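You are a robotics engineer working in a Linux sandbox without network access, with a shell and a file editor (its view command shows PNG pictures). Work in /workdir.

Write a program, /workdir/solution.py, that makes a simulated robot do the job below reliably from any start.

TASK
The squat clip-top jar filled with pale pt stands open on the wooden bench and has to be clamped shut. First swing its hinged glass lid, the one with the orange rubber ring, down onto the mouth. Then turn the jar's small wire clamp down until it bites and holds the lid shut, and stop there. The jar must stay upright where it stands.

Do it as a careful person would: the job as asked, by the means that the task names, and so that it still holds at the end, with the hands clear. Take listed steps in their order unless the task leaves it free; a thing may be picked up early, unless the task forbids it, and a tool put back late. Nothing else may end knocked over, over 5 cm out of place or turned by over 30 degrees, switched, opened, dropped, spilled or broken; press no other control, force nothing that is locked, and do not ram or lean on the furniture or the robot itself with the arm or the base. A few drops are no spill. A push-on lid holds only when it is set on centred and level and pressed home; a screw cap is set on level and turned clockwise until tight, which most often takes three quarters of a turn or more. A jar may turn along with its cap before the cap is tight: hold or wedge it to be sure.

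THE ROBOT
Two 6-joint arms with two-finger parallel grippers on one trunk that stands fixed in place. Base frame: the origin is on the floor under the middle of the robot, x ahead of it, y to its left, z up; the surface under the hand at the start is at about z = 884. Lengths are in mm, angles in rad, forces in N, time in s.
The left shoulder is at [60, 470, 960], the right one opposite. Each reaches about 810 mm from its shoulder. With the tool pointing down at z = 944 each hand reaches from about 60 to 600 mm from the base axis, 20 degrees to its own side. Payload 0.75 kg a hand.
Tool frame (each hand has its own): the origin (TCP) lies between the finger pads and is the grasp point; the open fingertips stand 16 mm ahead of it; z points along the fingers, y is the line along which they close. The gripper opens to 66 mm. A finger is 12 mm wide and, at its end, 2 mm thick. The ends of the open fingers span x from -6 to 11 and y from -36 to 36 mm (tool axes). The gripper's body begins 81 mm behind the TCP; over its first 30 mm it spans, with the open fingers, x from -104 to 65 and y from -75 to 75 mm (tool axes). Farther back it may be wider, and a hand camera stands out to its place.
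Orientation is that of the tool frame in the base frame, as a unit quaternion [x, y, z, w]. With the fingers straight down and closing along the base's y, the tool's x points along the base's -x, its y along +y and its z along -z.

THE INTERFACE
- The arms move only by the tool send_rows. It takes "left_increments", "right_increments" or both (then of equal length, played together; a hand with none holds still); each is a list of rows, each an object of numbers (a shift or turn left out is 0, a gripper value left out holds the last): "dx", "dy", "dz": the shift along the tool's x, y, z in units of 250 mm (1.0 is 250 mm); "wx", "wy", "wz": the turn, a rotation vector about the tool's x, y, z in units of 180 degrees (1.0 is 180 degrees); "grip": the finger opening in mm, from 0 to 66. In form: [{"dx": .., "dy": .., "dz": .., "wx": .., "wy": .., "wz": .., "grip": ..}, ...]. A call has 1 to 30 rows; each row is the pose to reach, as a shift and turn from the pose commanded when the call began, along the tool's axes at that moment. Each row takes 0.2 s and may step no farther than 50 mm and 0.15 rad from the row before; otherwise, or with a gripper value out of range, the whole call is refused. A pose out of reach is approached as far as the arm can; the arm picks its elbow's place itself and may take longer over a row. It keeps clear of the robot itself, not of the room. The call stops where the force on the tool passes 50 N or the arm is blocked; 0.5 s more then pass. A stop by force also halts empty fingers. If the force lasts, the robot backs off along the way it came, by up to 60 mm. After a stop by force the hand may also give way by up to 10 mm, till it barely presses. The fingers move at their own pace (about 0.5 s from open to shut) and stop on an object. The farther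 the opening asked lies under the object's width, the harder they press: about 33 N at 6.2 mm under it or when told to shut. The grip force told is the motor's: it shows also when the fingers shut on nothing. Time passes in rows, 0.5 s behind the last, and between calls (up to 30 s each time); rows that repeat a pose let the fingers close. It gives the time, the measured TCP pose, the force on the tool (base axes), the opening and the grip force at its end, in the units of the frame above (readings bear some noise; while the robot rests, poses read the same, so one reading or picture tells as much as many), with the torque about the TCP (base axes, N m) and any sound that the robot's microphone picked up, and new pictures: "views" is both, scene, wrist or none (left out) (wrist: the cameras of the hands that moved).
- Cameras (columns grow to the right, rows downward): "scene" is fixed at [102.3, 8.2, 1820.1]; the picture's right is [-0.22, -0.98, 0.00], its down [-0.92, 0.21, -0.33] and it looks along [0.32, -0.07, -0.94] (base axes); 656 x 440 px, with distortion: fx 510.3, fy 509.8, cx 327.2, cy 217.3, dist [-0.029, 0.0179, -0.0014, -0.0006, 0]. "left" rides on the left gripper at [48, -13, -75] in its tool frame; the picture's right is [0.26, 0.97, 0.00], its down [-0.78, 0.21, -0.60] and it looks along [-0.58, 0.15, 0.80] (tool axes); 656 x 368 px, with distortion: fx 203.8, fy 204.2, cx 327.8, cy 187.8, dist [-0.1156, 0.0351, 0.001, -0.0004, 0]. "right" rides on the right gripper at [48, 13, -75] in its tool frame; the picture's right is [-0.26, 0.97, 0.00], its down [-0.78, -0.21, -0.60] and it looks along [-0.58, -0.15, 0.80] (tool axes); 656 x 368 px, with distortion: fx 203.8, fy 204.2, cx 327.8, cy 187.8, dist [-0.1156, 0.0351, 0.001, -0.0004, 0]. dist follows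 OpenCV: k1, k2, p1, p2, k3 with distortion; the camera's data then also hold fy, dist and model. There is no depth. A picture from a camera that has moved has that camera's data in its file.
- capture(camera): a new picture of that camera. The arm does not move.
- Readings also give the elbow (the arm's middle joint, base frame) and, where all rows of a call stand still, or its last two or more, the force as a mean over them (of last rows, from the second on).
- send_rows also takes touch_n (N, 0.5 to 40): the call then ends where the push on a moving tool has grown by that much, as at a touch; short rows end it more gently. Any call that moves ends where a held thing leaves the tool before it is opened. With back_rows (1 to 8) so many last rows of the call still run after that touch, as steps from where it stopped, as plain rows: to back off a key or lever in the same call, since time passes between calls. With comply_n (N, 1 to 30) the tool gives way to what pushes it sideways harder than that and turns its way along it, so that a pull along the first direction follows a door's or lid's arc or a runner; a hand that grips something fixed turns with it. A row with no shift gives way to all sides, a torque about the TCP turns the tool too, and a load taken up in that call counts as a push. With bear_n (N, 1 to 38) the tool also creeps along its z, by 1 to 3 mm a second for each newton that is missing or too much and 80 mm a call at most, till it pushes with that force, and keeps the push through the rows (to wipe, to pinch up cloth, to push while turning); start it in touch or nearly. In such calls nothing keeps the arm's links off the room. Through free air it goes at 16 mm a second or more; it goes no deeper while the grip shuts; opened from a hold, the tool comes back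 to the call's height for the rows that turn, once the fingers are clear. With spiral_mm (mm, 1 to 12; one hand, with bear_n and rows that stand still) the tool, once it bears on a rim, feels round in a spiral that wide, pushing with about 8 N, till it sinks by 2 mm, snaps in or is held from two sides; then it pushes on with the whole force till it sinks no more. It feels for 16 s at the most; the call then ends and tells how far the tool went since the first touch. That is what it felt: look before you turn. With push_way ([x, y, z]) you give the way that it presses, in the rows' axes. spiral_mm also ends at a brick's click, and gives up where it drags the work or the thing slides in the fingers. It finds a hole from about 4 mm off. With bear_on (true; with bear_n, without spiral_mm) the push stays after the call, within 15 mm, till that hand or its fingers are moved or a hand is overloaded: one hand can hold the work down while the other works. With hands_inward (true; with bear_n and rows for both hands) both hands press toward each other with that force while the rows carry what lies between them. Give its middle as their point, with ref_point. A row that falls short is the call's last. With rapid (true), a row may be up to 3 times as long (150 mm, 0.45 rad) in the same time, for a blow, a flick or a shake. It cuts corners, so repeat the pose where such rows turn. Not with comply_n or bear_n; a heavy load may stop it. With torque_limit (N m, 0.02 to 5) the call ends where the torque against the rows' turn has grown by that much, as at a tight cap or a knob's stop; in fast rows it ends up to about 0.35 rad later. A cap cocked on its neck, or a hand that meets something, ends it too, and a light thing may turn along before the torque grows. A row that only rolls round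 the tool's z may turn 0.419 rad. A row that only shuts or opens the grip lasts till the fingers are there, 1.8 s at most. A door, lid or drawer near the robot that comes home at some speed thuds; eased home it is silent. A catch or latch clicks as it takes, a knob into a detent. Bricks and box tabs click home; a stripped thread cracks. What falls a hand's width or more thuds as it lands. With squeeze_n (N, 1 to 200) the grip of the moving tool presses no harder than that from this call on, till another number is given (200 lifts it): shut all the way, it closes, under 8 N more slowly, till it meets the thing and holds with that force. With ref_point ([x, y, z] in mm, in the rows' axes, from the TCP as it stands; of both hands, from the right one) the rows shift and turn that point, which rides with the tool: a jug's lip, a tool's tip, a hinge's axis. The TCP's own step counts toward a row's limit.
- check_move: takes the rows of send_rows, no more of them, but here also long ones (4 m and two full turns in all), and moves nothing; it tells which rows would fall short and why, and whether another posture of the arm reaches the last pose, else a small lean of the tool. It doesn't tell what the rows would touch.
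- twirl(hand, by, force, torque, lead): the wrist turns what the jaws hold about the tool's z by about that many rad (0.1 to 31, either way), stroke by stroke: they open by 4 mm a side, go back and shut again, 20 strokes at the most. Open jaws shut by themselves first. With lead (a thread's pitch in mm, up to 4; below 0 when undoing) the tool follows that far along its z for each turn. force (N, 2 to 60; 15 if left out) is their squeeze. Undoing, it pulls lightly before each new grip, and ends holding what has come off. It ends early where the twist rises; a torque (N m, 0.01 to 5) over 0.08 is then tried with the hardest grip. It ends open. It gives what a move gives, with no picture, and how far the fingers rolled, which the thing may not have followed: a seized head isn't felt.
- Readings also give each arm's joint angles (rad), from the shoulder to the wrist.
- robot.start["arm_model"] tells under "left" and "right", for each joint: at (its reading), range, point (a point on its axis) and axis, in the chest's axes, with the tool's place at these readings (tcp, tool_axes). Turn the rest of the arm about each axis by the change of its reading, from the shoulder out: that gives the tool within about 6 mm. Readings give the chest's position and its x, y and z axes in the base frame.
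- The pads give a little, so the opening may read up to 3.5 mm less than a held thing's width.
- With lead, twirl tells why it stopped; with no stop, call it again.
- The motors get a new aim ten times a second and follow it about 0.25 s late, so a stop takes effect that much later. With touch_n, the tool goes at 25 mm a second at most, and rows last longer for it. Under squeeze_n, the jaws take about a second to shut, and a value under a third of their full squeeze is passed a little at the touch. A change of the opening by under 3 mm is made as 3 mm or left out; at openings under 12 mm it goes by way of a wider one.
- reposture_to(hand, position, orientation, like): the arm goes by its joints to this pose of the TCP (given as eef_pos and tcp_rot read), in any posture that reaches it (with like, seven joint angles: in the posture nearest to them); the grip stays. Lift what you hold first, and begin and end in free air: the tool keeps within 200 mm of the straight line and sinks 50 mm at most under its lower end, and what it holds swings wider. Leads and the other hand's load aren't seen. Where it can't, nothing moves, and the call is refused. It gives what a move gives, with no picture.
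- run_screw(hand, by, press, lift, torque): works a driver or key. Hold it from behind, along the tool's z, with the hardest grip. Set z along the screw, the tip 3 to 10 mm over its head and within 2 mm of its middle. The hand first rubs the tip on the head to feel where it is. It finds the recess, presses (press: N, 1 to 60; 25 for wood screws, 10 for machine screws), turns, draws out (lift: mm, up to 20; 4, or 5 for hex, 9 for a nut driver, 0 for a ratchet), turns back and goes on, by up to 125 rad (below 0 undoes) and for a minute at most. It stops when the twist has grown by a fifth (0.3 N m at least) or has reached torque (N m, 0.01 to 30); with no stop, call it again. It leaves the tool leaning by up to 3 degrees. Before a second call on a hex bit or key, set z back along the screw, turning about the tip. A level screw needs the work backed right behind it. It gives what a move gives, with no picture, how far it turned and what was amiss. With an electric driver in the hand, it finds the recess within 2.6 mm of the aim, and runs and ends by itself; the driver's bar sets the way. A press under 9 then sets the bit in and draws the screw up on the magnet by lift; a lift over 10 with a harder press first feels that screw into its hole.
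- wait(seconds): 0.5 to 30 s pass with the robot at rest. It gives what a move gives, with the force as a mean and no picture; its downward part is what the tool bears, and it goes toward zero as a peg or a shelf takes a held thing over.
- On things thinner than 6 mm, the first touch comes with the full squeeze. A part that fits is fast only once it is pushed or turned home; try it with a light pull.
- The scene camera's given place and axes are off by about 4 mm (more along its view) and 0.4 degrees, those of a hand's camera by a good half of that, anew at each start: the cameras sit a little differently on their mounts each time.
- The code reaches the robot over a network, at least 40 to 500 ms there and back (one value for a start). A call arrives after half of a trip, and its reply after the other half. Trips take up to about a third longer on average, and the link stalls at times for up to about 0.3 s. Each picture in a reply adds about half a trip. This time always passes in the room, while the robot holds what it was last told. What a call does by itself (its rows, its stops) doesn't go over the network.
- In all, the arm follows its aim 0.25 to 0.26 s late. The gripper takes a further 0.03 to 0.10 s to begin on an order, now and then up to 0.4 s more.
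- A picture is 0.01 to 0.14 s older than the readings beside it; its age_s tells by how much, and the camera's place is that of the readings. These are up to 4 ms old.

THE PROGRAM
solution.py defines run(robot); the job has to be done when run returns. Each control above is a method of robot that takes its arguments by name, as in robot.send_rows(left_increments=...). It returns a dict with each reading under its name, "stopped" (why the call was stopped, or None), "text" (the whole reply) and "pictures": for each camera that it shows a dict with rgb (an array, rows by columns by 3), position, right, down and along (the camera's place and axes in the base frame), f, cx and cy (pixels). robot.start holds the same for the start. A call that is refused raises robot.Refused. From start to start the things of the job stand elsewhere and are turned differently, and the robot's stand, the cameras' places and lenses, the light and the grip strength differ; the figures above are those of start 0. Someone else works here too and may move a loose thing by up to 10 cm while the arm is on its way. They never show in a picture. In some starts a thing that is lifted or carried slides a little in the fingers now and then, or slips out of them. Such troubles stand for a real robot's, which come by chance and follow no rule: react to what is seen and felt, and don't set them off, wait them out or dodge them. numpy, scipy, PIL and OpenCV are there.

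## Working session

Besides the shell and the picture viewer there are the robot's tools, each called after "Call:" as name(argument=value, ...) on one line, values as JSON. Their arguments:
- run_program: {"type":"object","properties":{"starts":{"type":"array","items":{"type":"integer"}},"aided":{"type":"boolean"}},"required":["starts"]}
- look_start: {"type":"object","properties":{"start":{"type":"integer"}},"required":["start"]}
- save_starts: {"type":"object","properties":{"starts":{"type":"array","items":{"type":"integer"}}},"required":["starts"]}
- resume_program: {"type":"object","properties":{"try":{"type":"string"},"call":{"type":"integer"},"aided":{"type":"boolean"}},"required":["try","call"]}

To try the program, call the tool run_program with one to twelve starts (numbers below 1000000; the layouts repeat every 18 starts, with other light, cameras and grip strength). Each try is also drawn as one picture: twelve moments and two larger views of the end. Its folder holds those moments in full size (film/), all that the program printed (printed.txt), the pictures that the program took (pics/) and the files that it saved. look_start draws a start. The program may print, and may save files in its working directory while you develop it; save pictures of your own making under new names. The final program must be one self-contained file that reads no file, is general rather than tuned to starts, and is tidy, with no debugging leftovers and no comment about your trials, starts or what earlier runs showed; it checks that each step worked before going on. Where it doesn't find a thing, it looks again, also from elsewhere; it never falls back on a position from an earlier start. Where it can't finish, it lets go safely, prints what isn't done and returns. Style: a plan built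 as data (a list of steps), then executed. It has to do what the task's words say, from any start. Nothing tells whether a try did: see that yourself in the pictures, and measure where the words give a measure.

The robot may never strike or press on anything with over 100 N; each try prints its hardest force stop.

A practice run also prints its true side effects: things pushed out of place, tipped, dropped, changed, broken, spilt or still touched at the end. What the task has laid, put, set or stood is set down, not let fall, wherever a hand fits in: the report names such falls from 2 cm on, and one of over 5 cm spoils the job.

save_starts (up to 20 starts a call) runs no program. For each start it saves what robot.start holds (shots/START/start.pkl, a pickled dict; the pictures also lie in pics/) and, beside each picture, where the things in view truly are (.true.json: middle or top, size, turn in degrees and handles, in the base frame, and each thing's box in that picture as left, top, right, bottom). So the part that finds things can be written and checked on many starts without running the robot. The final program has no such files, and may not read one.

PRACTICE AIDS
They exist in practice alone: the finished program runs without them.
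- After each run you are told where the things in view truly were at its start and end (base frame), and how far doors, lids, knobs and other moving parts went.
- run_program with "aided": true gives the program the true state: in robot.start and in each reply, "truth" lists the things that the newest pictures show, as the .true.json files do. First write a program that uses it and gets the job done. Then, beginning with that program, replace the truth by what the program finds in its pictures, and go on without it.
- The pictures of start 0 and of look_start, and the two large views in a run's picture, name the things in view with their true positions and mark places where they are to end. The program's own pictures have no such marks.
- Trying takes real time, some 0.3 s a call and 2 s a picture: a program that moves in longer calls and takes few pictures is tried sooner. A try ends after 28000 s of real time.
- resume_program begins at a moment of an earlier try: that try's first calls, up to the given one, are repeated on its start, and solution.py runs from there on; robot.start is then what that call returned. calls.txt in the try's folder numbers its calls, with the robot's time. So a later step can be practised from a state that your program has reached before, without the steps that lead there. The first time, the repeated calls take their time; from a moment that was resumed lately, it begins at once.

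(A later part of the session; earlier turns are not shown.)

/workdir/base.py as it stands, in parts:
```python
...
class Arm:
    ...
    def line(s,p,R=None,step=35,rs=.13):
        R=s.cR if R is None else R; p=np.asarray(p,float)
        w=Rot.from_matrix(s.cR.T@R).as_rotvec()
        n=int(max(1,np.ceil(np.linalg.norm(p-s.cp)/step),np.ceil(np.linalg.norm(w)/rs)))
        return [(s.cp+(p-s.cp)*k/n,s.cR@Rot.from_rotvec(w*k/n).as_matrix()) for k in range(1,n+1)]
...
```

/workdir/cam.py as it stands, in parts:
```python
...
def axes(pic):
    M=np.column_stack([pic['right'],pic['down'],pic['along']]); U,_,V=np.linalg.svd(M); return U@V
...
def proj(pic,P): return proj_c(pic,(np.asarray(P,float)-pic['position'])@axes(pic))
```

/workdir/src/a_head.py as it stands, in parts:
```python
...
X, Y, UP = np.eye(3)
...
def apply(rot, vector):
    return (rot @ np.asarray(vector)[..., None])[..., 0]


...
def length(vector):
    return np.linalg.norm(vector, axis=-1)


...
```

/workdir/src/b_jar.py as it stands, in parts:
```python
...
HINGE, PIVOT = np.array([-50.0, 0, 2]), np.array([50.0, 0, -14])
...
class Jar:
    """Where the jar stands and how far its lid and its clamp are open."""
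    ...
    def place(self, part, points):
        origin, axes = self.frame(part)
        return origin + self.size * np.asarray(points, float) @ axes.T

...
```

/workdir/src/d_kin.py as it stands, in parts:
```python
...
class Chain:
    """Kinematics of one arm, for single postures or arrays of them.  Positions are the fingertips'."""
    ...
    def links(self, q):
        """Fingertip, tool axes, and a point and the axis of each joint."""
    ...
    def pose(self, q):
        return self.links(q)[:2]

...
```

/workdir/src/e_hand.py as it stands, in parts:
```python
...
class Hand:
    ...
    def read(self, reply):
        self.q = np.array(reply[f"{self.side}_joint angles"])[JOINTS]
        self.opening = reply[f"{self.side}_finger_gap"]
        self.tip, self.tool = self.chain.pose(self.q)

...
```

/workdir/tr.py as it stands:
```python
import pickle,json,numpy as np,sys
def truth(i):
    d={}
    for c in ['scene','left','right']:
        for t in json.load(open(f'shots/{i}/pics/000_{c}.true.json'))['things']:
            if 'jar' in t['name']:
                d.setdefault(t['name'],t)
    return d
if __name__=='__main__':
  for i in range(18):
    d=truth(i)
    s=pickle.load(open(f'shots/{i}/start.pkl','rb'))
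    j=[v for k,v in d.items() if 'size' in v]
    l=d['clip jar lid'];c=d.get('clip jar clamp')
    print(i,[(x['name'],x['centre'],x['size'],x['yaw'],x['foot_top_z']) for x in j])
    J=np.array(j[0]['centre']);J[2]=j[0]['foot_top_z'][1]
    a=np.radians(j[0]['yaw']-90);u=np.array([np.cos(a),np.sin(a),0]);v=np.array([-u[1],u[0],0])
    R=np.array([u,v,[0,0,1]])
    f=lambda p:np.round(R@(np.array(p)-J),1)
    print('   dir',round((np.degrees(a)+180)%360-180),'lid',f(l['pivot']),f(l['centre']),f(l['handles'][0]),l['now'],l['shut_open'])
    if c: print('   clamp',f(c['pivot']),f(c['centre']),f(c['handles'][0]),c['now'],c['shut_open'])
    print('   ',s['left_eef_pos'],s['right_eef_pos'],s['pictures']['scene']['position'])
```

Call:
resume_program(try="014_start4", call=13)

```text
start 4: the program ran to its end; ended at 120 s after 36 calls; force stops 0; side effects: none; picture: runs/015_start4/film.png
truly, at the start (base frame, mm): clip jar lid middle [379.0, -62.0, 1011.0], turned to 125.0 degrees (shut 0.0, open 125.0); clip jar clamp middle [491.0, 43.0, 956.0], turned to 80.0 degrees (shut 0.0, open 80.0); pork pate clip jar middle [440.0, -5.0, 930.0], turned 133.0 degrees; tomato middle [410.0, -344.0, 914.0], turned -123.0 degrees; tomato middle [476.0, -323.0, 916.0], turned -93.0 degrees; tomato middle [421.0, -418.0, 915.0], turned 8.0 degrees; tomato middle [487.0, -391.0, 915.0], turned 175.0 degrees; tomato middle [540.0, -347.0, 916.0], turned 16.0 degrees; crown cap middle [581.0, 275.0, 894.0], turned -175.0 degrees
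truly, at the end (base frame, mm): clip jar lid middle [440.0, -5.0, 981.0], turned to -0.0 degrees (shut 0.0, open 125.0); clip jar clamp middle [491.0, 43.0, 956.0], turned to 79.9 degrees (shut 0.0, open 80.0); pork pate clip jar middle [440.0, -5.0, 930.0], turned 133.0 degrees; stoned cherry dish middle [670.0, 171.0, 905.0], turned -175.0 degrees; crown cap middle [581.0, 275.0, 894.0], turned -175.0 degrees; crown cap middle [618.0, 279.0, 894.0], turned -175.0 degrees; crown cap dish middle [598.0, 295.0, 896.0], turned -175.0 degrees; crown cap middle [578.0, 312.0, 894.0], turned -175.0 degrees; kernel bowl middle [644.0, -212.0, 910.0], turned -175.0 degrees; tomato middle [476.0, -323.0, 916.0], turned -93.0 degrees; crown cap middle [615.0, 316.0, 894.0], turned -175.0 degrees; cherry stoner plunger middle [754.0, 179.0, 1143.0], slid to -0.0 (shut 0.0, open 58.0); tomato middle [410.0, -344.0, 914.0], turned -123.0 degrees; tomato middle [487.0, -391.0, 915.0], turned 175.0 degrees; tomato middle [421.0, -418.0, 915.0], turned 8.0 degrees; tomato middle [476.0, -459.0, 916.0], turned -53.0 degrees
truly, parts that move: clip jar lid turns from 0 (shut) to 125 (open) degrees: 125 at the start, -0 to 125 on the way, -0 at the end; clip jar clamp turns from 0 (shut) to 80 (open) degrees: 80 at the start, 79.9 to 80 on the way, 79.9 at the end; cherry stoner plunger slides from 0 (shut) to 58 (open) mm: -0 at the start, -0 to -0 on the way, -0 at the end
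left [ 0.56  0.47  1.03  0.6   1.36 -2.2 ]
slow [-4  2 -4 -5 -4 -4] [0 0 0 0 0 0] [-17.0, 11.1, -5.4]
slow [  2 -40   7   0  11   7] [0 0 0 0 0 0] [23.0, -15.4, 4.9]
slow [-6 -3  3 -4 -7 -6] [0 0 0 0 0 0] [-22.4, 12.1, -8.2]
slow [  3 -45  14   0   7   7] [0 0 0 0 0 0] [19.5, -12.1, 2.6]
fast [ -2  -1  -7 -11   0   5] [0 0 0 0 0 0] [-19.8, 11.3, -7.0]
fast [  2 -45  18   0   4   2] [0 0 0 0 0 0] [23.1, -15.7, 5.0]
fast [-1 -1 -5 -9 -2  5] [0 0 0 0 0 0] [-20.1, 12.9, -7.3]
fast [  2 -38   5   0  12   4] [0 0 0 0 0 0] [23.5, -14.0, 5.2]
slow+ [ -2 -38   2  -7  -7  -2] [0 0 0 0 0 0] [-5.2, 2.0, -7.8]
slow+ [ 2 -1 14 -3  5  2] [0 0 0 0 0 0] [3.7, -2.1, 5.4]
slow+ [ -4 -43  -5  -9   1  -2] [0 0 0 0 0 0] [-0.3, -0.1, -8.4]
slow+ [ 2  0 11 -1  4  5] [0 1 0 0 0 0] [-7.4, 5.4, 0.2]
right [0.76 0.35 1.23 0.29 0.97 0.05]
slow [-5 -6  7 -4 -6 -4] [0 0 0 0 0 0] [-12.1, -12.6, -4.7]
slow [ -3 -40  12   2  10  -5] [0 0 0 0 0 0] [15.5, 15.8, 2.8]
slow [ -3  -5   7 -11  -8  -6] [0 0 0 0 0 0] [-14.6, -12.3, -5.0]
slow [ -5 -41  16   5   9  -4] [0 0 0 0 0 0] [16.0, 15.2, 3.0]
fast [-5 -5  3 -6 -2 -4] [0 0 0 0 0 0] [-13.0, -13.2, -5.4]
fast [  2 -40  10  -9  12   3] [0 0 0 0 0 0] [15.3, 14.6, 2.5]
fast [-5 -5  5 -6  5 -4] [0 0 0 0 0 0] [-4.5, -4.6, 2.2]
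fast [ -1 -41  19   0   5  -4] [0 0 0 0 0 0] [15.3, 15.2, 2.5]
slow+ [ -3 -40  -6 -14   3  -1] [0 0 0 0 0 0] [0.8, 0.4, -6.3]
slow+ [ 1 -1 10 -7  7  2] [0 0 0 0 0 0] [-1.3, -2.9, 1.5]
slow+ [ -5 -38  -4  -6   3  -2] [0 0 0 0 0 0] [3.8, 2.8, -5.2]
slow+ [-1  0 10 -3 10 -2] [0 0 0 0 0 0] [1.0, 0.4, 4.3]
```

```bash
cd /workdir && python3 - <<'EOF'
import pickle,numpy as np,solution as S
from scipy.spatial.transform import Rotation as R
d=pickle.load(open('runs/014_start4/log.pkl','rb'))
for side in S.SIDES:
    c=S.Chain(d['start'],side); last=None
    for e in d['log']:
        st=e['state']; q=np.array(st[side+'_joint angles'])[S.JOINTS]
        if last is not None and np.allclose(q,last): continue
        last=q; tip,T=c.pose(q)
        print(side,e['tag'],(tip-16*T[:,2]-st[side+'_eef_pos']).round(1),(1000*(R.from_quat(st[side+'_tcp_rot']).inv()*R.from_matrix(T)).as_rotvec()).round())
EOF
```

```text
left open [ 0.6  0.5 -0.5] [-1.  2.  1.]
left shut [-0.1  0.7 -0.2] [ 2.  0. -1.]
left near [-0.2  0.2  0.1] [-1. -1.  1.]
left bite [-0.5 -0.1  0.1] [-2. -1.  0.]
left done [ 0.4  0.5 -0.5] [ 1.  2. -0.]
right open [ 0.4 -0.   0.3] [2. 1. 1.]
right shut [ 0.3  0.3 -0.2] [ 2. -0. -2.]
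right held [-0.5  0.5 -0.3] [-0.  1. -3.]
right near [-0.5  0.5 -0.3] [ 0. -1. -1.]
right done [ 0.6  0.1 -0.4] [ 1.  0. -0.]
```

```bash
cd /workdir && cat > data.py <<'EOF'
import pickle,glob,numpy as np
from tr import truth
def jar_of(d):
    if 'pork pate clip jar' in d:
        j=d['pork pate clip jar']; m=np.array([*j['centre'][:2],j['foot_top_z'][1]]); yaw=np.radians(j['yaw']-90)
    elif 'clip jar lid' in d:
        l=d['clip jar lid']; yaw=np.arctan2(l['axis'][1],l['axis'][0])+np.pi/2; m=np.array(l['pivot'])+[50*np.cos(yaw),50*np.sin(yaw),-2]
    else: return None
    if 'clip jar lid' in d: l=d['clip jar lid']; yaw=np.arctan2(l['axis'][1],l['axis'][0])+np.pi/2
    return dict(mouth=m,yaw=yaw,lid=np.radians(d.get('clip jar lid',{}).get('now',0)),clamp=np.radians(d.get('clip jar clamp',{}).get('now',80)))
def runs(pat='01[04]_*'):
    out=[]
    for f in sorted(glob.glob(f'runs/{pat}/log.pkl')):
        d=pickle.load(open(f,'rb')); j=None
        for e in d['log']:
            j=jar_of(e['truth']) or j
            out.append(dict(e,name=f.split('/')[1].replace('start',''),jar=j,start=d['start']))
    return out
def shots(cams=('scene',)):
    out=[]
    for i in sorted(int(f.split('/')[1]) for f in glob.glob('shots/*/start.pkl')):
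        s=pickle.load(open(f'shots/{i}/start.pkl','rb'))
        for c in cams: out.append(dict(name=str(i),tag='start',camera=c,pic=s['pictures'][c],state=s,start=s,jar=jar_of(truth(i))))
    return out
def tile(ims,n,path):
    import cv2
    h,w=ims[0].shape[:2]; W=np.zeros((h*((len(ims)+n-1)//n),w*n,3),np.uint8)
    for i,m in enumerate(ims): W[i//n*h:i//n*h+h,i%n*w:i%n*w+w]=m
    cv2.imwrite(path,W[...,::-1])
def crop(e,size=320,half=95,centre=None,img=None):
    import cv2
    from cam import proj
    j=e['jar'];u=np.array([np.cos(j['yaw']),np.sin(j['yaw']),0]); c=j['mouth']+(-20*u if j['lid']>1 else 15*u-[0,0,20])
    p=proj(e['pic'],c); r=half*e['pic']['f']/np.linalg.norm(c-e['pic']['position']); k=size/2/r
    M=np.array([[k,0,size/2-k*p[0]],[0,k,size/2-k*p[1]]])
    im=cv2.warpAffine(np.ascontiguousarray(e['pic']['rgb'] if img is None else img),M,(size,size),flags=cv2.INTER_CUBIC)
    cv2.putText(im,e['name']+' '+e['tag'],(2,12),0,.45,(0,255,0)); return im,M
EOF
python3 - <<'EOF'
from data import *
E=runs()
tile([crop(e,300,115)[0] for e in E if e['tag']=='open' and e['camera']!='scene']+[crop(e,300,95)[0] for e in E if e['tag']=='held'],5,'pics/a.png')
EOF
```

```text
(no output)
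```

View /workdir/pics/a.png

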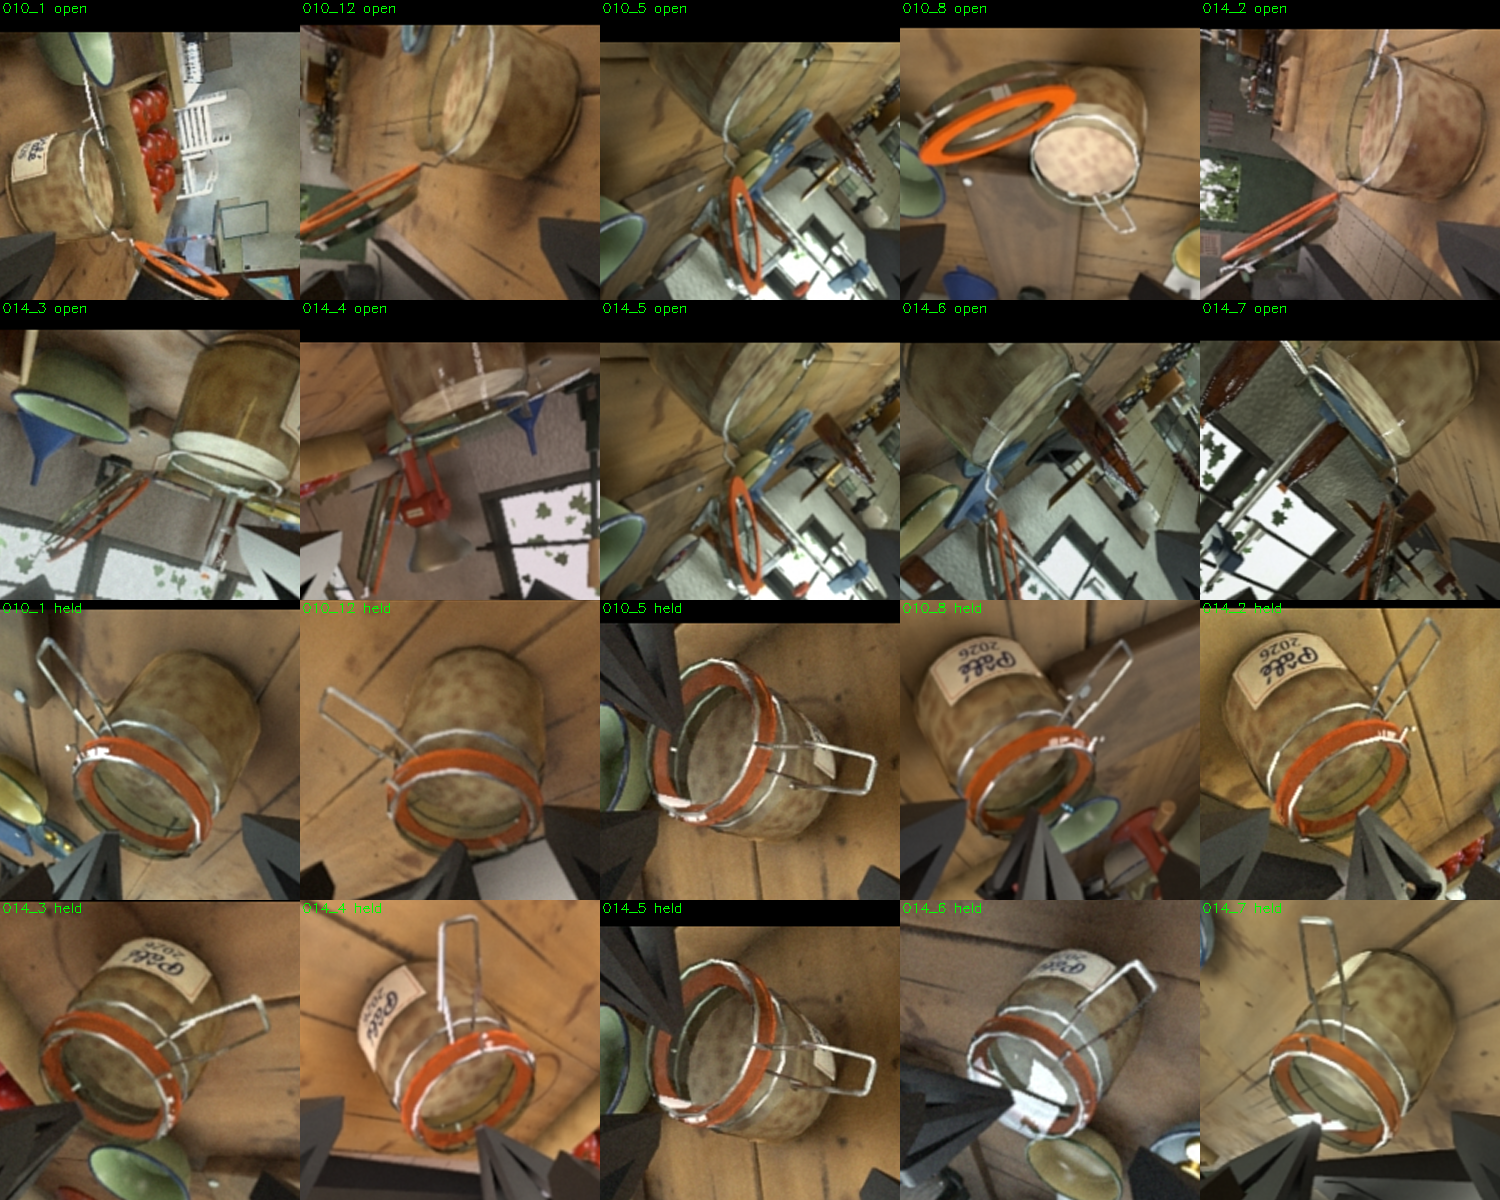

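```bash
cd /workdir && python3 - <<'EOF'
from data import *
E=shots()+[e for e in runs() if e['tag']=='shut' and e['camera']=='scene']
tile([crop(e,190,125)[0] for e in E],8,'pics/a.png')
EOF
```

```text
(no output)
```

View /workdir/pics/a.png

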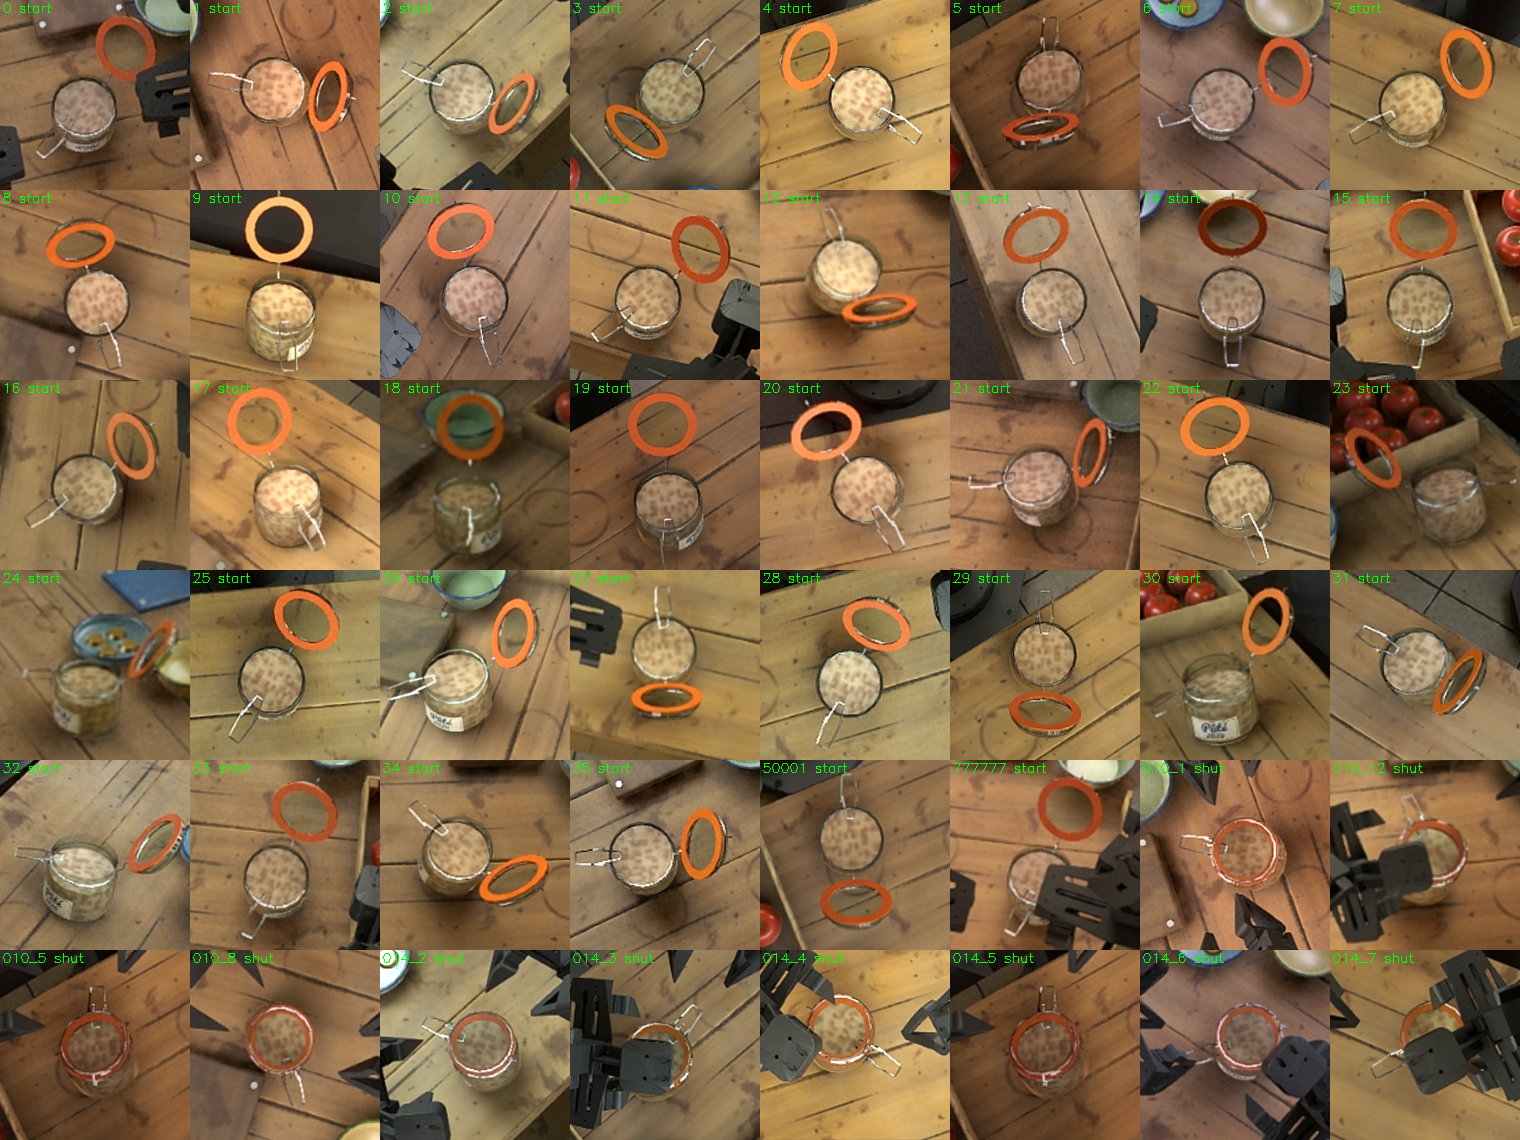

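```bash
cd /workdir && cat > src/c_see.py <<'EOF'
# ---------------------------------------------------------------------------- seeing the jar

def circle(radius, height, count):
    angles = np.linspace(0, 2 * np.pi, count + 1)
    return np.stack([radius * np.cos(angles), radius * np.sin(angles), np.full(count + 1, height)], -1)


def bent_wire(corners, count):
    return np.vstack([np.linspace(a, b, count, endpoint=False) for a, b in zip(corners, corners[1:])] + [corners[-1]])


RING_INNER, RING_OUTER, RING_HEIGHT, RING_THICKNESS = 33.5, 44.0, 1.5, 3.0
LEVER_WIRE = bent_wire(PIVOT + [[0, -7, 0], [3, -9, -40], [3, 9, -40], [0, 7, 0]], 10)
# Lines that show in pictures: name, the part that carries the line, and its points.
LINES = [("ring", "lid", circle(RING_OUTER, RING_HEIGHT, 48)),
         ("ring", "lid", circle(RING_INNER, RING_HEIGHT, 36)[::-1]),
         ("pate", "body", circle(38, -24, 36)),
         ("neck", "body", circle(43, -14, 40)),
         ("lever", "clamp", LEVER_WIRE)]
LINE_NAMES = np.array([name for name, _, points in LINES for _ in points[1:]])


class Picture:
    """A picture and its camera, whose place is only known within `doubt` (mm, rad about `swivel`)."""

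    def __init__(self, data, doubt=(4, 0.007), swivel=None):
        self.data, self.position = data, np.array(data["position"], float)
        self.axes = Rotation.from_matrix(np.transpose([data["right"], data["down"], data["along"]])).as_matrix()
        self.doubt, self.swivel = np.repeat(doubt, 3), self.position if swivel is None else swivel
        colour = np.log(cv2.GaussianBlur(np.float32(data["rgb"]), (0, 0), 0.7) + 12)
        self.light, self.red = colour.mean(-1), colour @ np.float32([1, -0.75, -0.25])

    def project(self, points):
        local = (points - self.position) @ self.axes
        x, y = np.moveaxis(local[..., :2] / np.maximum(local[..., 2:], 1), -1, 0)
        k1, k2, p1, p2, k3 = self.data.get("dist", np.zeros(5))
        r = np.minimum(x * x + y * y, 5)
        gain = 1 + r * (k1 + r * (k2 + r * k3))
        column = self.data["f"] * (x * gain + 2 * p1 * x * y + p2 * (r + 2 * x * x))
        row = self.data.get("fy", self.data["f"]) * (y * gain + 2 * p2 * x * y + p1 * (r + 2 * y * y))
        return np.stack([column + self.data["cx"], row + self.data["cy"]], -1)

    def focus(self, point):
        """Bring out what is as narrow as the ring or the wire would be at that point."""
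        self.scale = self.data["f"] / max((point - self.position) @ self.axes[:, 2], 100)
        disc = lambda width: cv2.getStructuringElement(cv2.MORPH_ELLIPSE, (int(width) | 1,) * 2)
        self.rubber = cv2.morphologyEx(self.red, cv2.MORPH_TOPHAT, disc(26 * self.scale + 2))
        self.steel = sum(cv2.morphologyEx(self.light, kind, disc(3 * self.scale + 3))
                         for kind in (cv2.MORPH_TOPHAT, cv2.MORPH_BLACKHAT))


def sample(image, pixels):
    return ndimage.map_coordinates(image, [pixels[..., 1], pixels[..., 0]], order=1, cval=np.nan)


@dataclass(frozen=True)
class Sighting:
    """The jar as fitted to one picture, with the error of that picture's camera (shift, turn)."""
    picture: Picture
    jar: Jar
    error: np.ndarray

    def changed(self, by):
        jar = self.jar
        state = np.array([jar.yaw, jar.lid, jar.clamp, jar.size]) + by[3:7]
        return Sighting(self.picture, Jar(jar.mouth + by[:3], *state), self.error + by[7:])

    def truly(self, point):
        """Where a point that rides with the camera truly is."""
        swivel = self.picture.swivel
        return swivel + self.error[:3] + Rotation.from_rotvec(self.error[3:]).apply(point - swivel)

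    def pixels(self, lift=0.0):
        """The two ends of each piece of the lines in the picture."""
        lines = [self.jar.place(part, points + lift * UP) for _, part, points in LINES]
        ends = np.concatenate([np.stack([line[:-1], line[1:]]) for line in lines], 1)
        swivel, rot = self.picture.swivel, Rotation.from_rotvec(self.error[3:]).as_matrix()
        return self.picture.project((ends - swivel - self.error[:3]) @ rot + swivel)

    def probe(self, reach):
        """For each piece: its normal, how far along that the picture shows it, and how clearly."""
        picture, (start, end) = self.picture, self.pixels()
        normal = (end - start)[:, ::-1] * [1, -1] / np.maximum(length(end - start), 1e-6)[:, None]
        steps = np.linspace(-reach, reach, 25)
        at = lambda image, by: sample(image, (start + end)[:, None] / 2 + (steps + by)[..., None] * normal[:, None])
        face = np.sign(self.jar.local("lid", picture.position)[2] - RING_HEIGHT)
        rim = np.abs(np.sum((self.pixels(RING_THICKNESS / 2)[0] - start) * normal, -1))[:, None]
        width = 1.2 + picture.scale
        ring = (at(picture.rubber, face * (1.2 - rim)) - at(picture.rubber, face * (-1.2 - rim))) / 0.15
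        pate = (at(picture.light - picture.red, 1.2) - at(picture.light - picture.red, -1.2)) / 0.3
        slopes = [at(picture.light, 0) - at(picture.light, side) for side in (-width, width)]
        wire = np.maximum(np.min(slopes, 0), -0.8 * np.max(slopes, 0)) / 0.12
        names = LINE_NAMES[:, None]
        answer = np.nan_to_num(np.select([names == "ring", names == "pate"], [ring, pate], wire))
        best = np.argmax(answer * (1 - 0.5 * (steps / reach) ** 2), 1)
        return normal, steps[best], np.clip(answer[np.arange(len(best)), best], 0, 1)

    def support(self):
        """How well the picture bears out each kind of line, from 0 to 1."""
        tolerance = 0.6 + 0.7 * self.picture.scale
        _, miss, clear = self.probe(3 * tolerance)
        agreement = clear * np.exp(-0.5 * (miss / tolerance) ** 2)
        return {name: agreement[LINE_NAMES == name].mean() for name, _, _ in LINES}

    def score(self):
        support = self.support()
        return 0.5 * support["ring"] + 0.15 * (support["pate"] + support["neck"]) + 0.2 * support["lever"]

    def fitted(self, first, doubt):
        """Starting from the change `first`, pull the lines onto the picture."""
        change, doubt = first, np.r_[doubt, self.picture.doubt]
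        for reach in (7, 5, 4, 3, 2, 2):
            now = self.changed(change)
            normal, miss, clear = now.probe(1.5 + reach * self.picture.scale)
            middle = now.pixels().mean(0)
            slope = np.transpose([np.sum((now.changed(nudge).pixels().mean(0) - middle) * normal, -1) / 0.001
                                  for nudge in 0.001 * np.diag(doubt)])
            step, noise = np.zeros(len(doubt)), 0.5 + 0.25 * reach * self.picture.scale
            for widen in (3, 1.5, 1, 1):
                weight = 0.5 * clear ** 2 / (noise ** 2 + ((miss - slope @ step) / widen) ** 2)
                step = np.linalg.solve(slope.T * weight @ slope + np.eye(len(doubt)),
                                       slope.T * weight @ miss - change / doubt)
            change = change + step * doubt
        return self.changed(change)


def find(picture, guess, doubt, tries=12):
    """The best sighting within three doubts (x, y, z, yaw, lid, clamp, size) of the guess."""
    picture.focus(guess.mouth)
    grid = lambda half, step: step * np.arange(-int(half / step), int(half / step) + 1)
    shifts = np.stack(np.meshgrid(*map(grid, 3 * doubt[:3], (5, 5, 12 / picture.scale ** 2))), -1).reshape(-1, 3)
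    turns = grid(min(3 * doubt[3], np.pi), 0.12)
    spread = lambda image, full: cv2.GaussianBlur(np.minimum(image / full, 1), (0, 0), 2 * picture.scale)
    marks = [(1.0, spread(picture.rubber, 0.25), "lid", circle((RING_INNER + RING_OUTER) / 2, RING_HEIGHT, 12)[1:]),
             (0.3, spread(picture.steel, 0.25), "clamp", LEVER_WIRE[4::4])]
    votes = np.array([sum(weight * np.nan_to_num(sample(image, picture.project(
        shifts[:, None] + replace(guess, yaw=guess.yaw + by).place(part, points)))).mean(1)
        for weight, image, part, points in marks) for by in turns])
    sightings = []
    for _ in range(tries):
        i, j = np.unravel_index(votes.argmax(), votes.shape)
        if votes[i, j] < 0:
            break
        sightings.append(Sighting(picture, guess, np.zeros(6)).fitted(np.r_[shifts[j], turns[i], np.zeros(9)], doubt))
        votes[np.ix_(np.cos(turns - turns[i]) > 0.98, length(shifts - shifts[j]) < 25)] = -1
    return max(sightings, key=Sighting.score)


EOF
cat > see.py <<'EOF'
import types,sys
S=types.ModuleType('S'); sys.modules['S']=S
import glob
exec(''.join(open(f).read() for f in sorted(glob.glob('src/[a-f]_*.py'))),S.__dict__)
from data import *
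import cv2
def pic_of(e):
    if e['camera']=='scene': return S.Picture(e['pic'])
    c=S.Chain(e['start'],e['camera']); q=np.array(e['state'][e['camera']+'_joint angles'])[S.JOINTS]; e['tip'],e['tool'],pts,e['axes']=c.links(q); e['q']=q; e['pts']=pts
    return S.Picture(e['pic'],(8,0.045),pts[4])
def draw(e,s,size=300,half=100):
    im,M=crop(e,size,half); p=s.pixels().mean(0)@M[:,:2].T+M[:,2]
    for (x,y),n in zip(p,S.LINE_NAMES):
        if abs(x)+abs(y)<1e4: cv2.circle(im,(int(x*16),int(y*16)),14,dict(ring=(0,255,255),pate=(255,0,255),neck=(0,0,255),lever=(0,255,0)).get(n,(255,255,0)),-1,cv2.LINE_AA,4)
    return im
def wrap(a): return (np.degrees(a)+180)%360-180
def desc(e,s):
    j=e['jar']; return '%s %s %s d%s yaw %.0f lid %.0f cl %.0f sz %.3f sc %.2f %s'%(e['name'],e['tag'],e['camera'][0],(s.jar.mouth-j['mouth']).round().astype(int),wrap(s.jar.yaw-j['yaw']),np.degrees(s.jar.lid),np.degrees(s.jar.clamp),s.jar.size,s.score(),' '.join('%.2f'%v for v in s.support().values()))
EOF
cat > t3.py <<'EOF'
from see import *
import time
from multiprocessing import Pool
E=shots()
def f(i):
    e=E[i];t=time.time()
    s=S.find(pic_of(e),S.Jar(np.array([470,-30,965.]),0),np.array([80,120,8,9,.1,.15,.02]))
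    return desc(e,s)+' %.1fs'%(time.time()-t),draw(e,s,220,125)
with Pool(4) as p: R=p.map(f,range(len(E)))
print('\n'.join(r[0] for r in R)); tile([r[1] for r in R],7,'pics/a.png')
EOF
nproc; OMP_NUM_THREADS=1 python3 t3.py
```

```text
2
0 start s d[ 7 -2 -6] yaw 0 lid 125 cl 87 sz 0.992 sc 0.66 0.77 0.24 0.69 0.69 4.3s
1 start s d[ -59 -295   10] yaw -52 lid 126 cl 84 sz 1.000 sc 0.41 0.49 0.27 0.22 0.46 4.1s
2 start s d[ 7  0 -5] yaw -1 lid 124 cl 78 sz 1.006 sc 0.67 0.78 0.35 0.67 0.61 4.3s
3 start s d[ 3 -6 -6] yaw -0 lid 124 cl 74 sz 1.012 sc 0.70 0.89 0.29 0.55 0.61 4.4s
4 start s d[-10  -6  -5] yaw 1 lid 124 cl 73 sz 1.009 sc 0.71 0.83 0.32 0.71 0.68 4.2s
5 start s d[-1  7  6] yaw 1 lid 125 cl 71 sz 1.001 sc 0.63 0.73 0.41 0.63 0.55 4.2s
6 start s d[ 2 -3 -3] yaw 0 lid 124 cl 72 sz 0.998 sc 0.69 0.85 0.21 0.72 0.62 4.0s
7 start s d[ 0 -2 -3] yaw -0 lid 125 cl 73 sz 1.008 sc 0.68 0.79 0.38 0.63 0.64 4.1s
8 start s d[ 4 -2  8] yaw 0 lid 123 cl 84 sz 1.003 sc 0.67 0.81 0.46 0.57 0.54 4.3s
9 start s d[ 119 -476   -3] yaw -158 lid 121 cl 84 sz 0.987 sc 0.36 0.43 0.25 0.31 0.32 4.3s
10 start s d[-4  1 -5] yaw 0 lid 124 cl 84 sz 1.009 sc 0.65 0.87 0.37 0.62 0.36 4.1s
11 start s d[ 0  4 -7] yaw 0 lid 125 cl 81 sz 1.003 sc 0.76 0.96 0.18 0.69 0.75 4.2s
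12 start s d[11  3 -1] yaw -0 lid 124 cl 72 sz 1.025 sc 0.57 0.68 0.36 0.48 0.52 4.4s
13 start s d[5 0 1] yaw -0 lid 124 cl 79 sz 0.996 sc 0.72 0.94 0.19 0.68 0.58 4.4s
14 start s d[ 6  5 -3] yaw -0 lid 122 cl 79 sz 0.998 sc 0.72 0.87 0.25 0.75 0.66 4.4s
15 start s d[4 5 3] yaw 1 lid 123 cl 84 sz 0.985 sc 0.72 0.95 0.26 0.75 0.47 4.4s
16 start s d[0 3 8] yaw -1 lid 123 cl 70 sz 1.003 sc 0.61 0.71 0.25 0.56 0.65 4.3s
17 start s d[ -1 -12  -4] yaw 0 lid 125 cl 80 sz 0.992 sc 0.64 0.86 0.33 0.37 0.52 4.3s
18 start s d[11  1 -6] yaw 1 lid 125 cl 84 sz 0.990 sc 0.69 0.87 0.50 0.44 0.58 4.3s
19 start s d[ 9 -4  6] yaw -0 lid 126 cl 82 sz 0.989 sc 0.65 0.89 0.33 0.56 0.36 4.1s
20 start s d[2 3 0] yaw -1 lid 124 cl 81 sz 1.035 sc 0.47 0.46 0.40 0.60 0.48 4.2s
21 start s d[ 5 -3 -8] yaw -0 lid 123 cl 78 sz 1.001 sc 0.60 0.72 0.27 0.55 0.57 4.4s
22 start s d[ 5 -2 -4] yaw -0 lid 125 cl 78 sz 1.016 sc 0.67 0.84 0.31 0.73 0.46 4.2s
23 start s d[ 2 10  1] yaw 1 lid 125 cl 75 sz 0.973 sc 0.55 0.58 0.60 0.55 0.42 4.1s
24 start s d[  6 -13  -6] yaw -1 lid 124 cl 76 sz 0.987 sc 0.69 0.84 0.60 0.50 0.51 4.3s
25 start s d[ 1 -6 -5] yaw -0 lid 126 cl 71 sz 1.000 sc 0.74 0.82 0.45 0.78 0.72 4.2s
26 start s d[4 2 4] yaw 0 lid 124 cl 78 sz 0.987 sc 0.64 0.80 0.49 0.55 0.41 4.4s
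27 start s d[ 8  4 -1] yaw -0 lid 125 cl 78 sz 1.002 sc 0.57 0.69 0.30 0.63 0.43 4.3s
28 start s d[ 7 -1 -5] yaw 0 lid 124 cl 74 sz 1.009 sc 0.69 0.83 0.38 0.76 0.53 4.2s
29 start s d[ 2 -3 -8] yaw 0 lid 123 cl 74 sz 1.000 sc 0.75 0.90 0.37 0.85 0.57 4.3s
30 start s d[ 5 -2 -2] yaw 2 lid 124 cl 83 sz 1.008 sc 0.55 0.64 0.64 0.46 0.33 4.2s
31 start s d[0 1 1] yaw -0 lid 125 cl 74 sz 0.996 sc 0.68 0.90 0.16 0.64 0.53 4.2s
32 start s d[ 7  4 -4] yaw -1 lid 125 cl 74 sz 0.992 sc 0.80 0.97 0.67 0.63 0.60 4.3s
33 start s d[-7 -1  2] yaw 0 lid 125 cl 79 sz 0.981 sc 0.75 0.96 0.30 0.77 0.55 4.3s
34 start s d[-2  8  8] yaw -1 lid 125 cl 69 sz 1.000 sc 0.65 0.80 0.40 0.50 0.57 4.3s
35 start s d[9 9 0] yaw -0 lid 125 cl 76 sz 1.009 sc 0.72 0.92 0.20 0.69 0.65 4.3s
50001 start s d[-1 -4  6] yaw 0 lid 124 cl 71 sz 0.997 sc 0.75 0.95 0.47 0.62 0.56 2.1s
777777 start s d[-4 -5  2] yaw 0 lid 123 cl 80 sz 0.982 sc 0.68 0.91 0.30 0.47 0.56 2.1s
```

```bash
cd /workdir && cat > t4.py <<'EOF'
from see import *
E=[e for e in runs() if e['tag'] in sys.argv[1].split(',') and e['camera']!='scene']
ims=[]
for e in E:
    s=S.find(pic_of(e),S.Jar(**e['jar']),np.array([10,10,6,.04,.1,.15,.005]),4)
    print(desc(e,s),np.degrees(s.error[3:]).round(1)); ims.append(draw(e,s,380,85))
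tile(ims,4,'pics/a.png')
EOF
python3 t4.py held
```

```text
010_1 held r d[-2  0 -1] yaw 0 lid -1 cl 77 sz 1.000 sc 0.67 0.80 0.23 0.64 0.69 [-1.7  1.6 -0.5]
010_12 held r d[-1 -8  0] yaw -1 lid -2 cl 81 sz 1.000 sc 0.62 0.77 0.33 0.57 0.53 [-3.4 -0.3  0.5]
010_5 held l d[7 1 2] yaw 0 lid -2 cl 82 sz 1.000 sc 0.63 0.64 0.54 0.70 0.62 [ 0.2 -3.6 -1.9]
010_8 held l d[ -2 -12  -2] yaw -1 lid -1 cl 76 sz 0.999 sc 0.65 0.73 0.39 0.48 0.78 [-3.4  2.2  2.8]
014_2 held l d[-2 -9 -1] yaw 0 lid -1 cl 79 sz 1.000 sc 0.68 0.79 0.34 0.63 0.71 [-2.3  0.8  0.1]
014_3 held l d[ 1 -1  2] yaw 1 lid -2 cl 80 sz 1.000 sc 0.66 0.75 0.44 0.58 0.64 [ 0.5 -1.2 -1.4]
014_4 held l d[-2 -4  1] yaw 2 lid -2 cl 81 sz 1.000 sc 0.65 0.78 0.42 0.60 0.51 [-0.4 -0.9 -1.7]
014_5 held l d[6 1 2] yaw 0 lid -2 cl 81 sz 1.000 sc 0.61 0.64 0.51 0.61 0.61 [ 0.1 -3.6 -2. ]
014_6 held l d[ 5 -6 -1] yaw -1 lid -3 cl 77 sz 1.000 sc 0.55 0.52 0.68 0.51 0.54 [-2.7  0.6  1.5]
014_7 held r d[-4  4  1] yaw -1 lid -2 cl 77 sz 1.000 sc 0.66 0.75 0.41 0.63 0.65 [0.6 0.5 0.9]
```

View /workdir/pics/a.png

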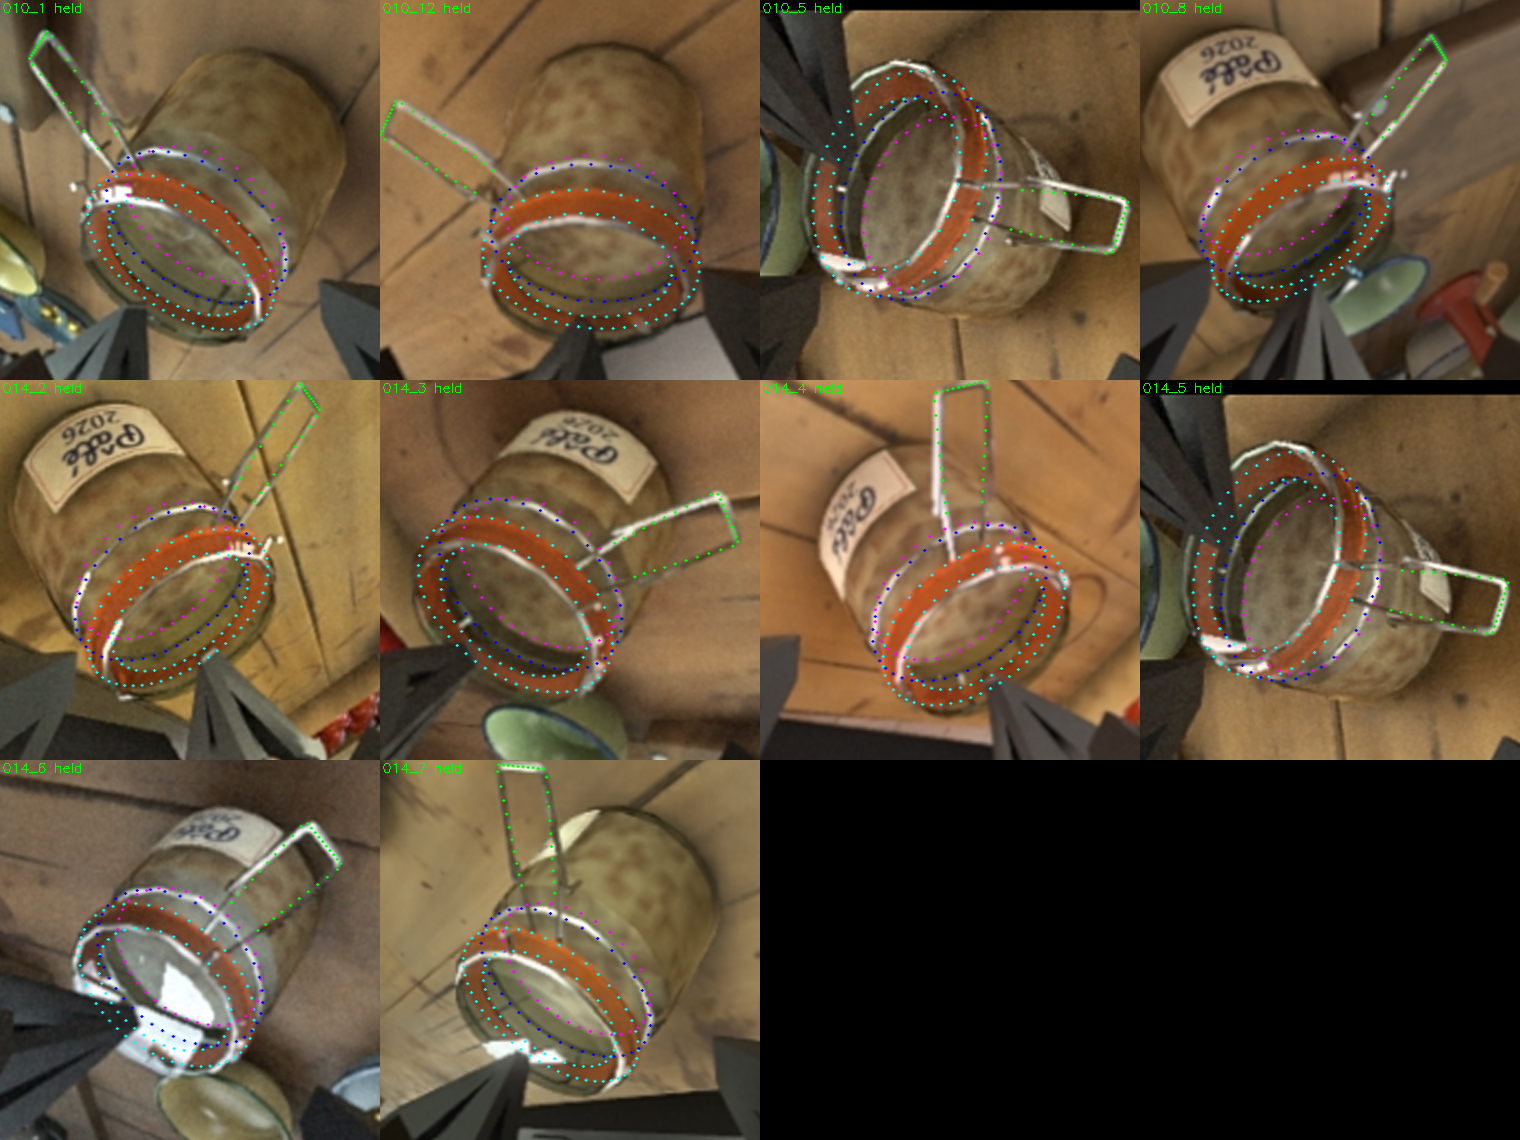

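```bash
cd /workdir && cat > calib.py <<'EOF'
from see import *
names='ri ro rz pr pz nr nz x0 y0 x1 y1 z1 wr wz'.split()
g=np.array([33.5,44,1.5,38,-24,43,-14,0,7,3,9,-40,43,9.])
def setg(g):
    ri,ro,rz,pr,pz,nr,nz,x0,y0,x1,y1,z1,wr,wz=g
    S.LINES=[("ring","lid",S.circle(ro,rz,48)),("ring","lid",S.circle(ri,rz,36)[::-1]),("pate","body",S.circle(pr,pz,36)),("neck","body",S.circle(nr,nz,40)),
      ("lever","clamp",S.bent_wire(S.PIVOT+[[x0,-y0,0],[x1,-y1,z1],[x1,y1,z1],[x0,y0,0]],10)),("top","lid",S.circle(wr,wz,30))]
    S.LINE_NAMES=np.array([n for n,_,p in S.LINES for _ in p[1:]])
setg(g)
E=[e for e in runs() if e['camera']!='scene' and e['tag'] in('open','shut','done')]+shots()
F=[]
for e in E:
    s=S.find(pic_of(e),S.Jar(**e['jar']),np.array([10,10,6,.04,.01,.01,.001]),3)
    if s.score()>0.5:
        j=S.Jar(**e['jar']); err=s.error.copy(); err[:3]-=s.jar.mouth-j.mouth; F.append([e,S.Sighting(s.picture,j,np.zeros(6)),np.r_[np.zeros(7),err]])
print(len(E),len(F))
D=np.array([.01,.01,.01,.001,.001,.001,.0001])
for it in range(7):
    A=np.eye(len(g))*.01;b=np.zeros(len(g));sup=[]
    for f in F:
        e,s0,ch=f; setg(g); s=s0.fitted(ch,D); f[2]=np.r_[np.zeros(7),s.error]; sup.append(list(s.support().values()))
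        n,miss,cl=s.probe(1.5+2.5*s.picture.scale); m=s.pixels().mean(0)
        Jc=np.transpose([np.sum((s.changed(np.r_[np.zeros(7),d]).pixels().mean(0)-m)*n,-1)/.001 for d in .001*np.diag(s.picture.doubt)])
        Jg=[]
        for d in np.eye(len(g))*.01: setg(g+d); Jg.append(np.sum((s.pixels().mean(0)-m)*n,-1)/.01)
        Jg=np.transpose(Jg); w=cl**2/(1.0+miss**2)
        C=np.linalg.inv(Jc.T*w@Jc+np.eye(6)); B=Jg.T*w@Jc
        A+=Jg.T*w@Jg-B@C@B.T; b+=Jg.T*w@miss-B@C@(Jc.T*w@miss-s.error/s.picture.doubt)
    g=g+1.5*np.linalg.solve(A,b); print(' '.join('%s %.1f'%x for x in zip(names,g)),np.mean(sup,0).round(2))
EOF
OMP_NUM_THREADS=1 python3 calib.py
```

```text
82 76
ri 33.1 ro 44.0 rz 1.0 pr 39.0 pz -22.9 nr 42.1 nz -13.7 x0 0.8 y0 9.8 x1 2.7 y1 8.3 z1 -38.8 wr 41.4 wz 8.9 [0.78 0.35 0.59 0.49 0.35]
ri 33.0 ro 44.1 rz 1.0 pr 39.7 pz -22.5 nr 42.0 nz -13.7 x0 0.8 y0 10.2 x1 2.6 y1 8.2 z1 -38.5 wr 40.4 wz 9.4 [0.79 0.45 0.62 0.6  0.43]
ri 33.0 ro 44.1 rz 1.0 pr 40.2 pz -22.5 nr 41.9 nz -13.6 x0 0.7 y0 10.3 x1 2.5 y1 8.2 z1 -38.4 wr 40.1 wz 9.6 [0.79 0.51 0.63 0.61 0.52]
ri 33.0 ro 44.0 rz 1.0 pr 40.5 pz -22.7 nr 41.8 nz -13.6 x0 0.5 y0 10.3 x1 2.4 y1 8.2 z1 -38.4 wr 40.0 wz 9.7 [0.79 0.54 0.63 0.61 0.53]
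ri 33.0 ro 44.0 rz 1.0 pr 40.7 pz -23.0 nr 41.8 nz -13.6 x0 0.5 y0 10.3 x1 2.4 y1 8.2 z1 -38.3 wr 40.0 wz 9.7 [0.79 0.55 0.63 0.61 0.53]
ri 33.0 ro 44.0 rz 1.0 pr 40.9 pz -23.3 nr 41.8 nz -13.6 x0 0.5 y0 10.3 x1 2.3 y1 8.2 z1 -38.3 wr 39.9 wz 9.7 [0.79 0.56 0.63 0.61 0.53]
ri 32.9 ro 44.0 rz 1.1 pr 41.0 pz -23.6 nr 41.8 nz -13.5 x0 0.5 y0 10.3 x1 2.3 y1 8.2 z1 -38.2 wr 39.9 wz 9.8 [0.79 0.56 0.63 0.61 0.53]
```

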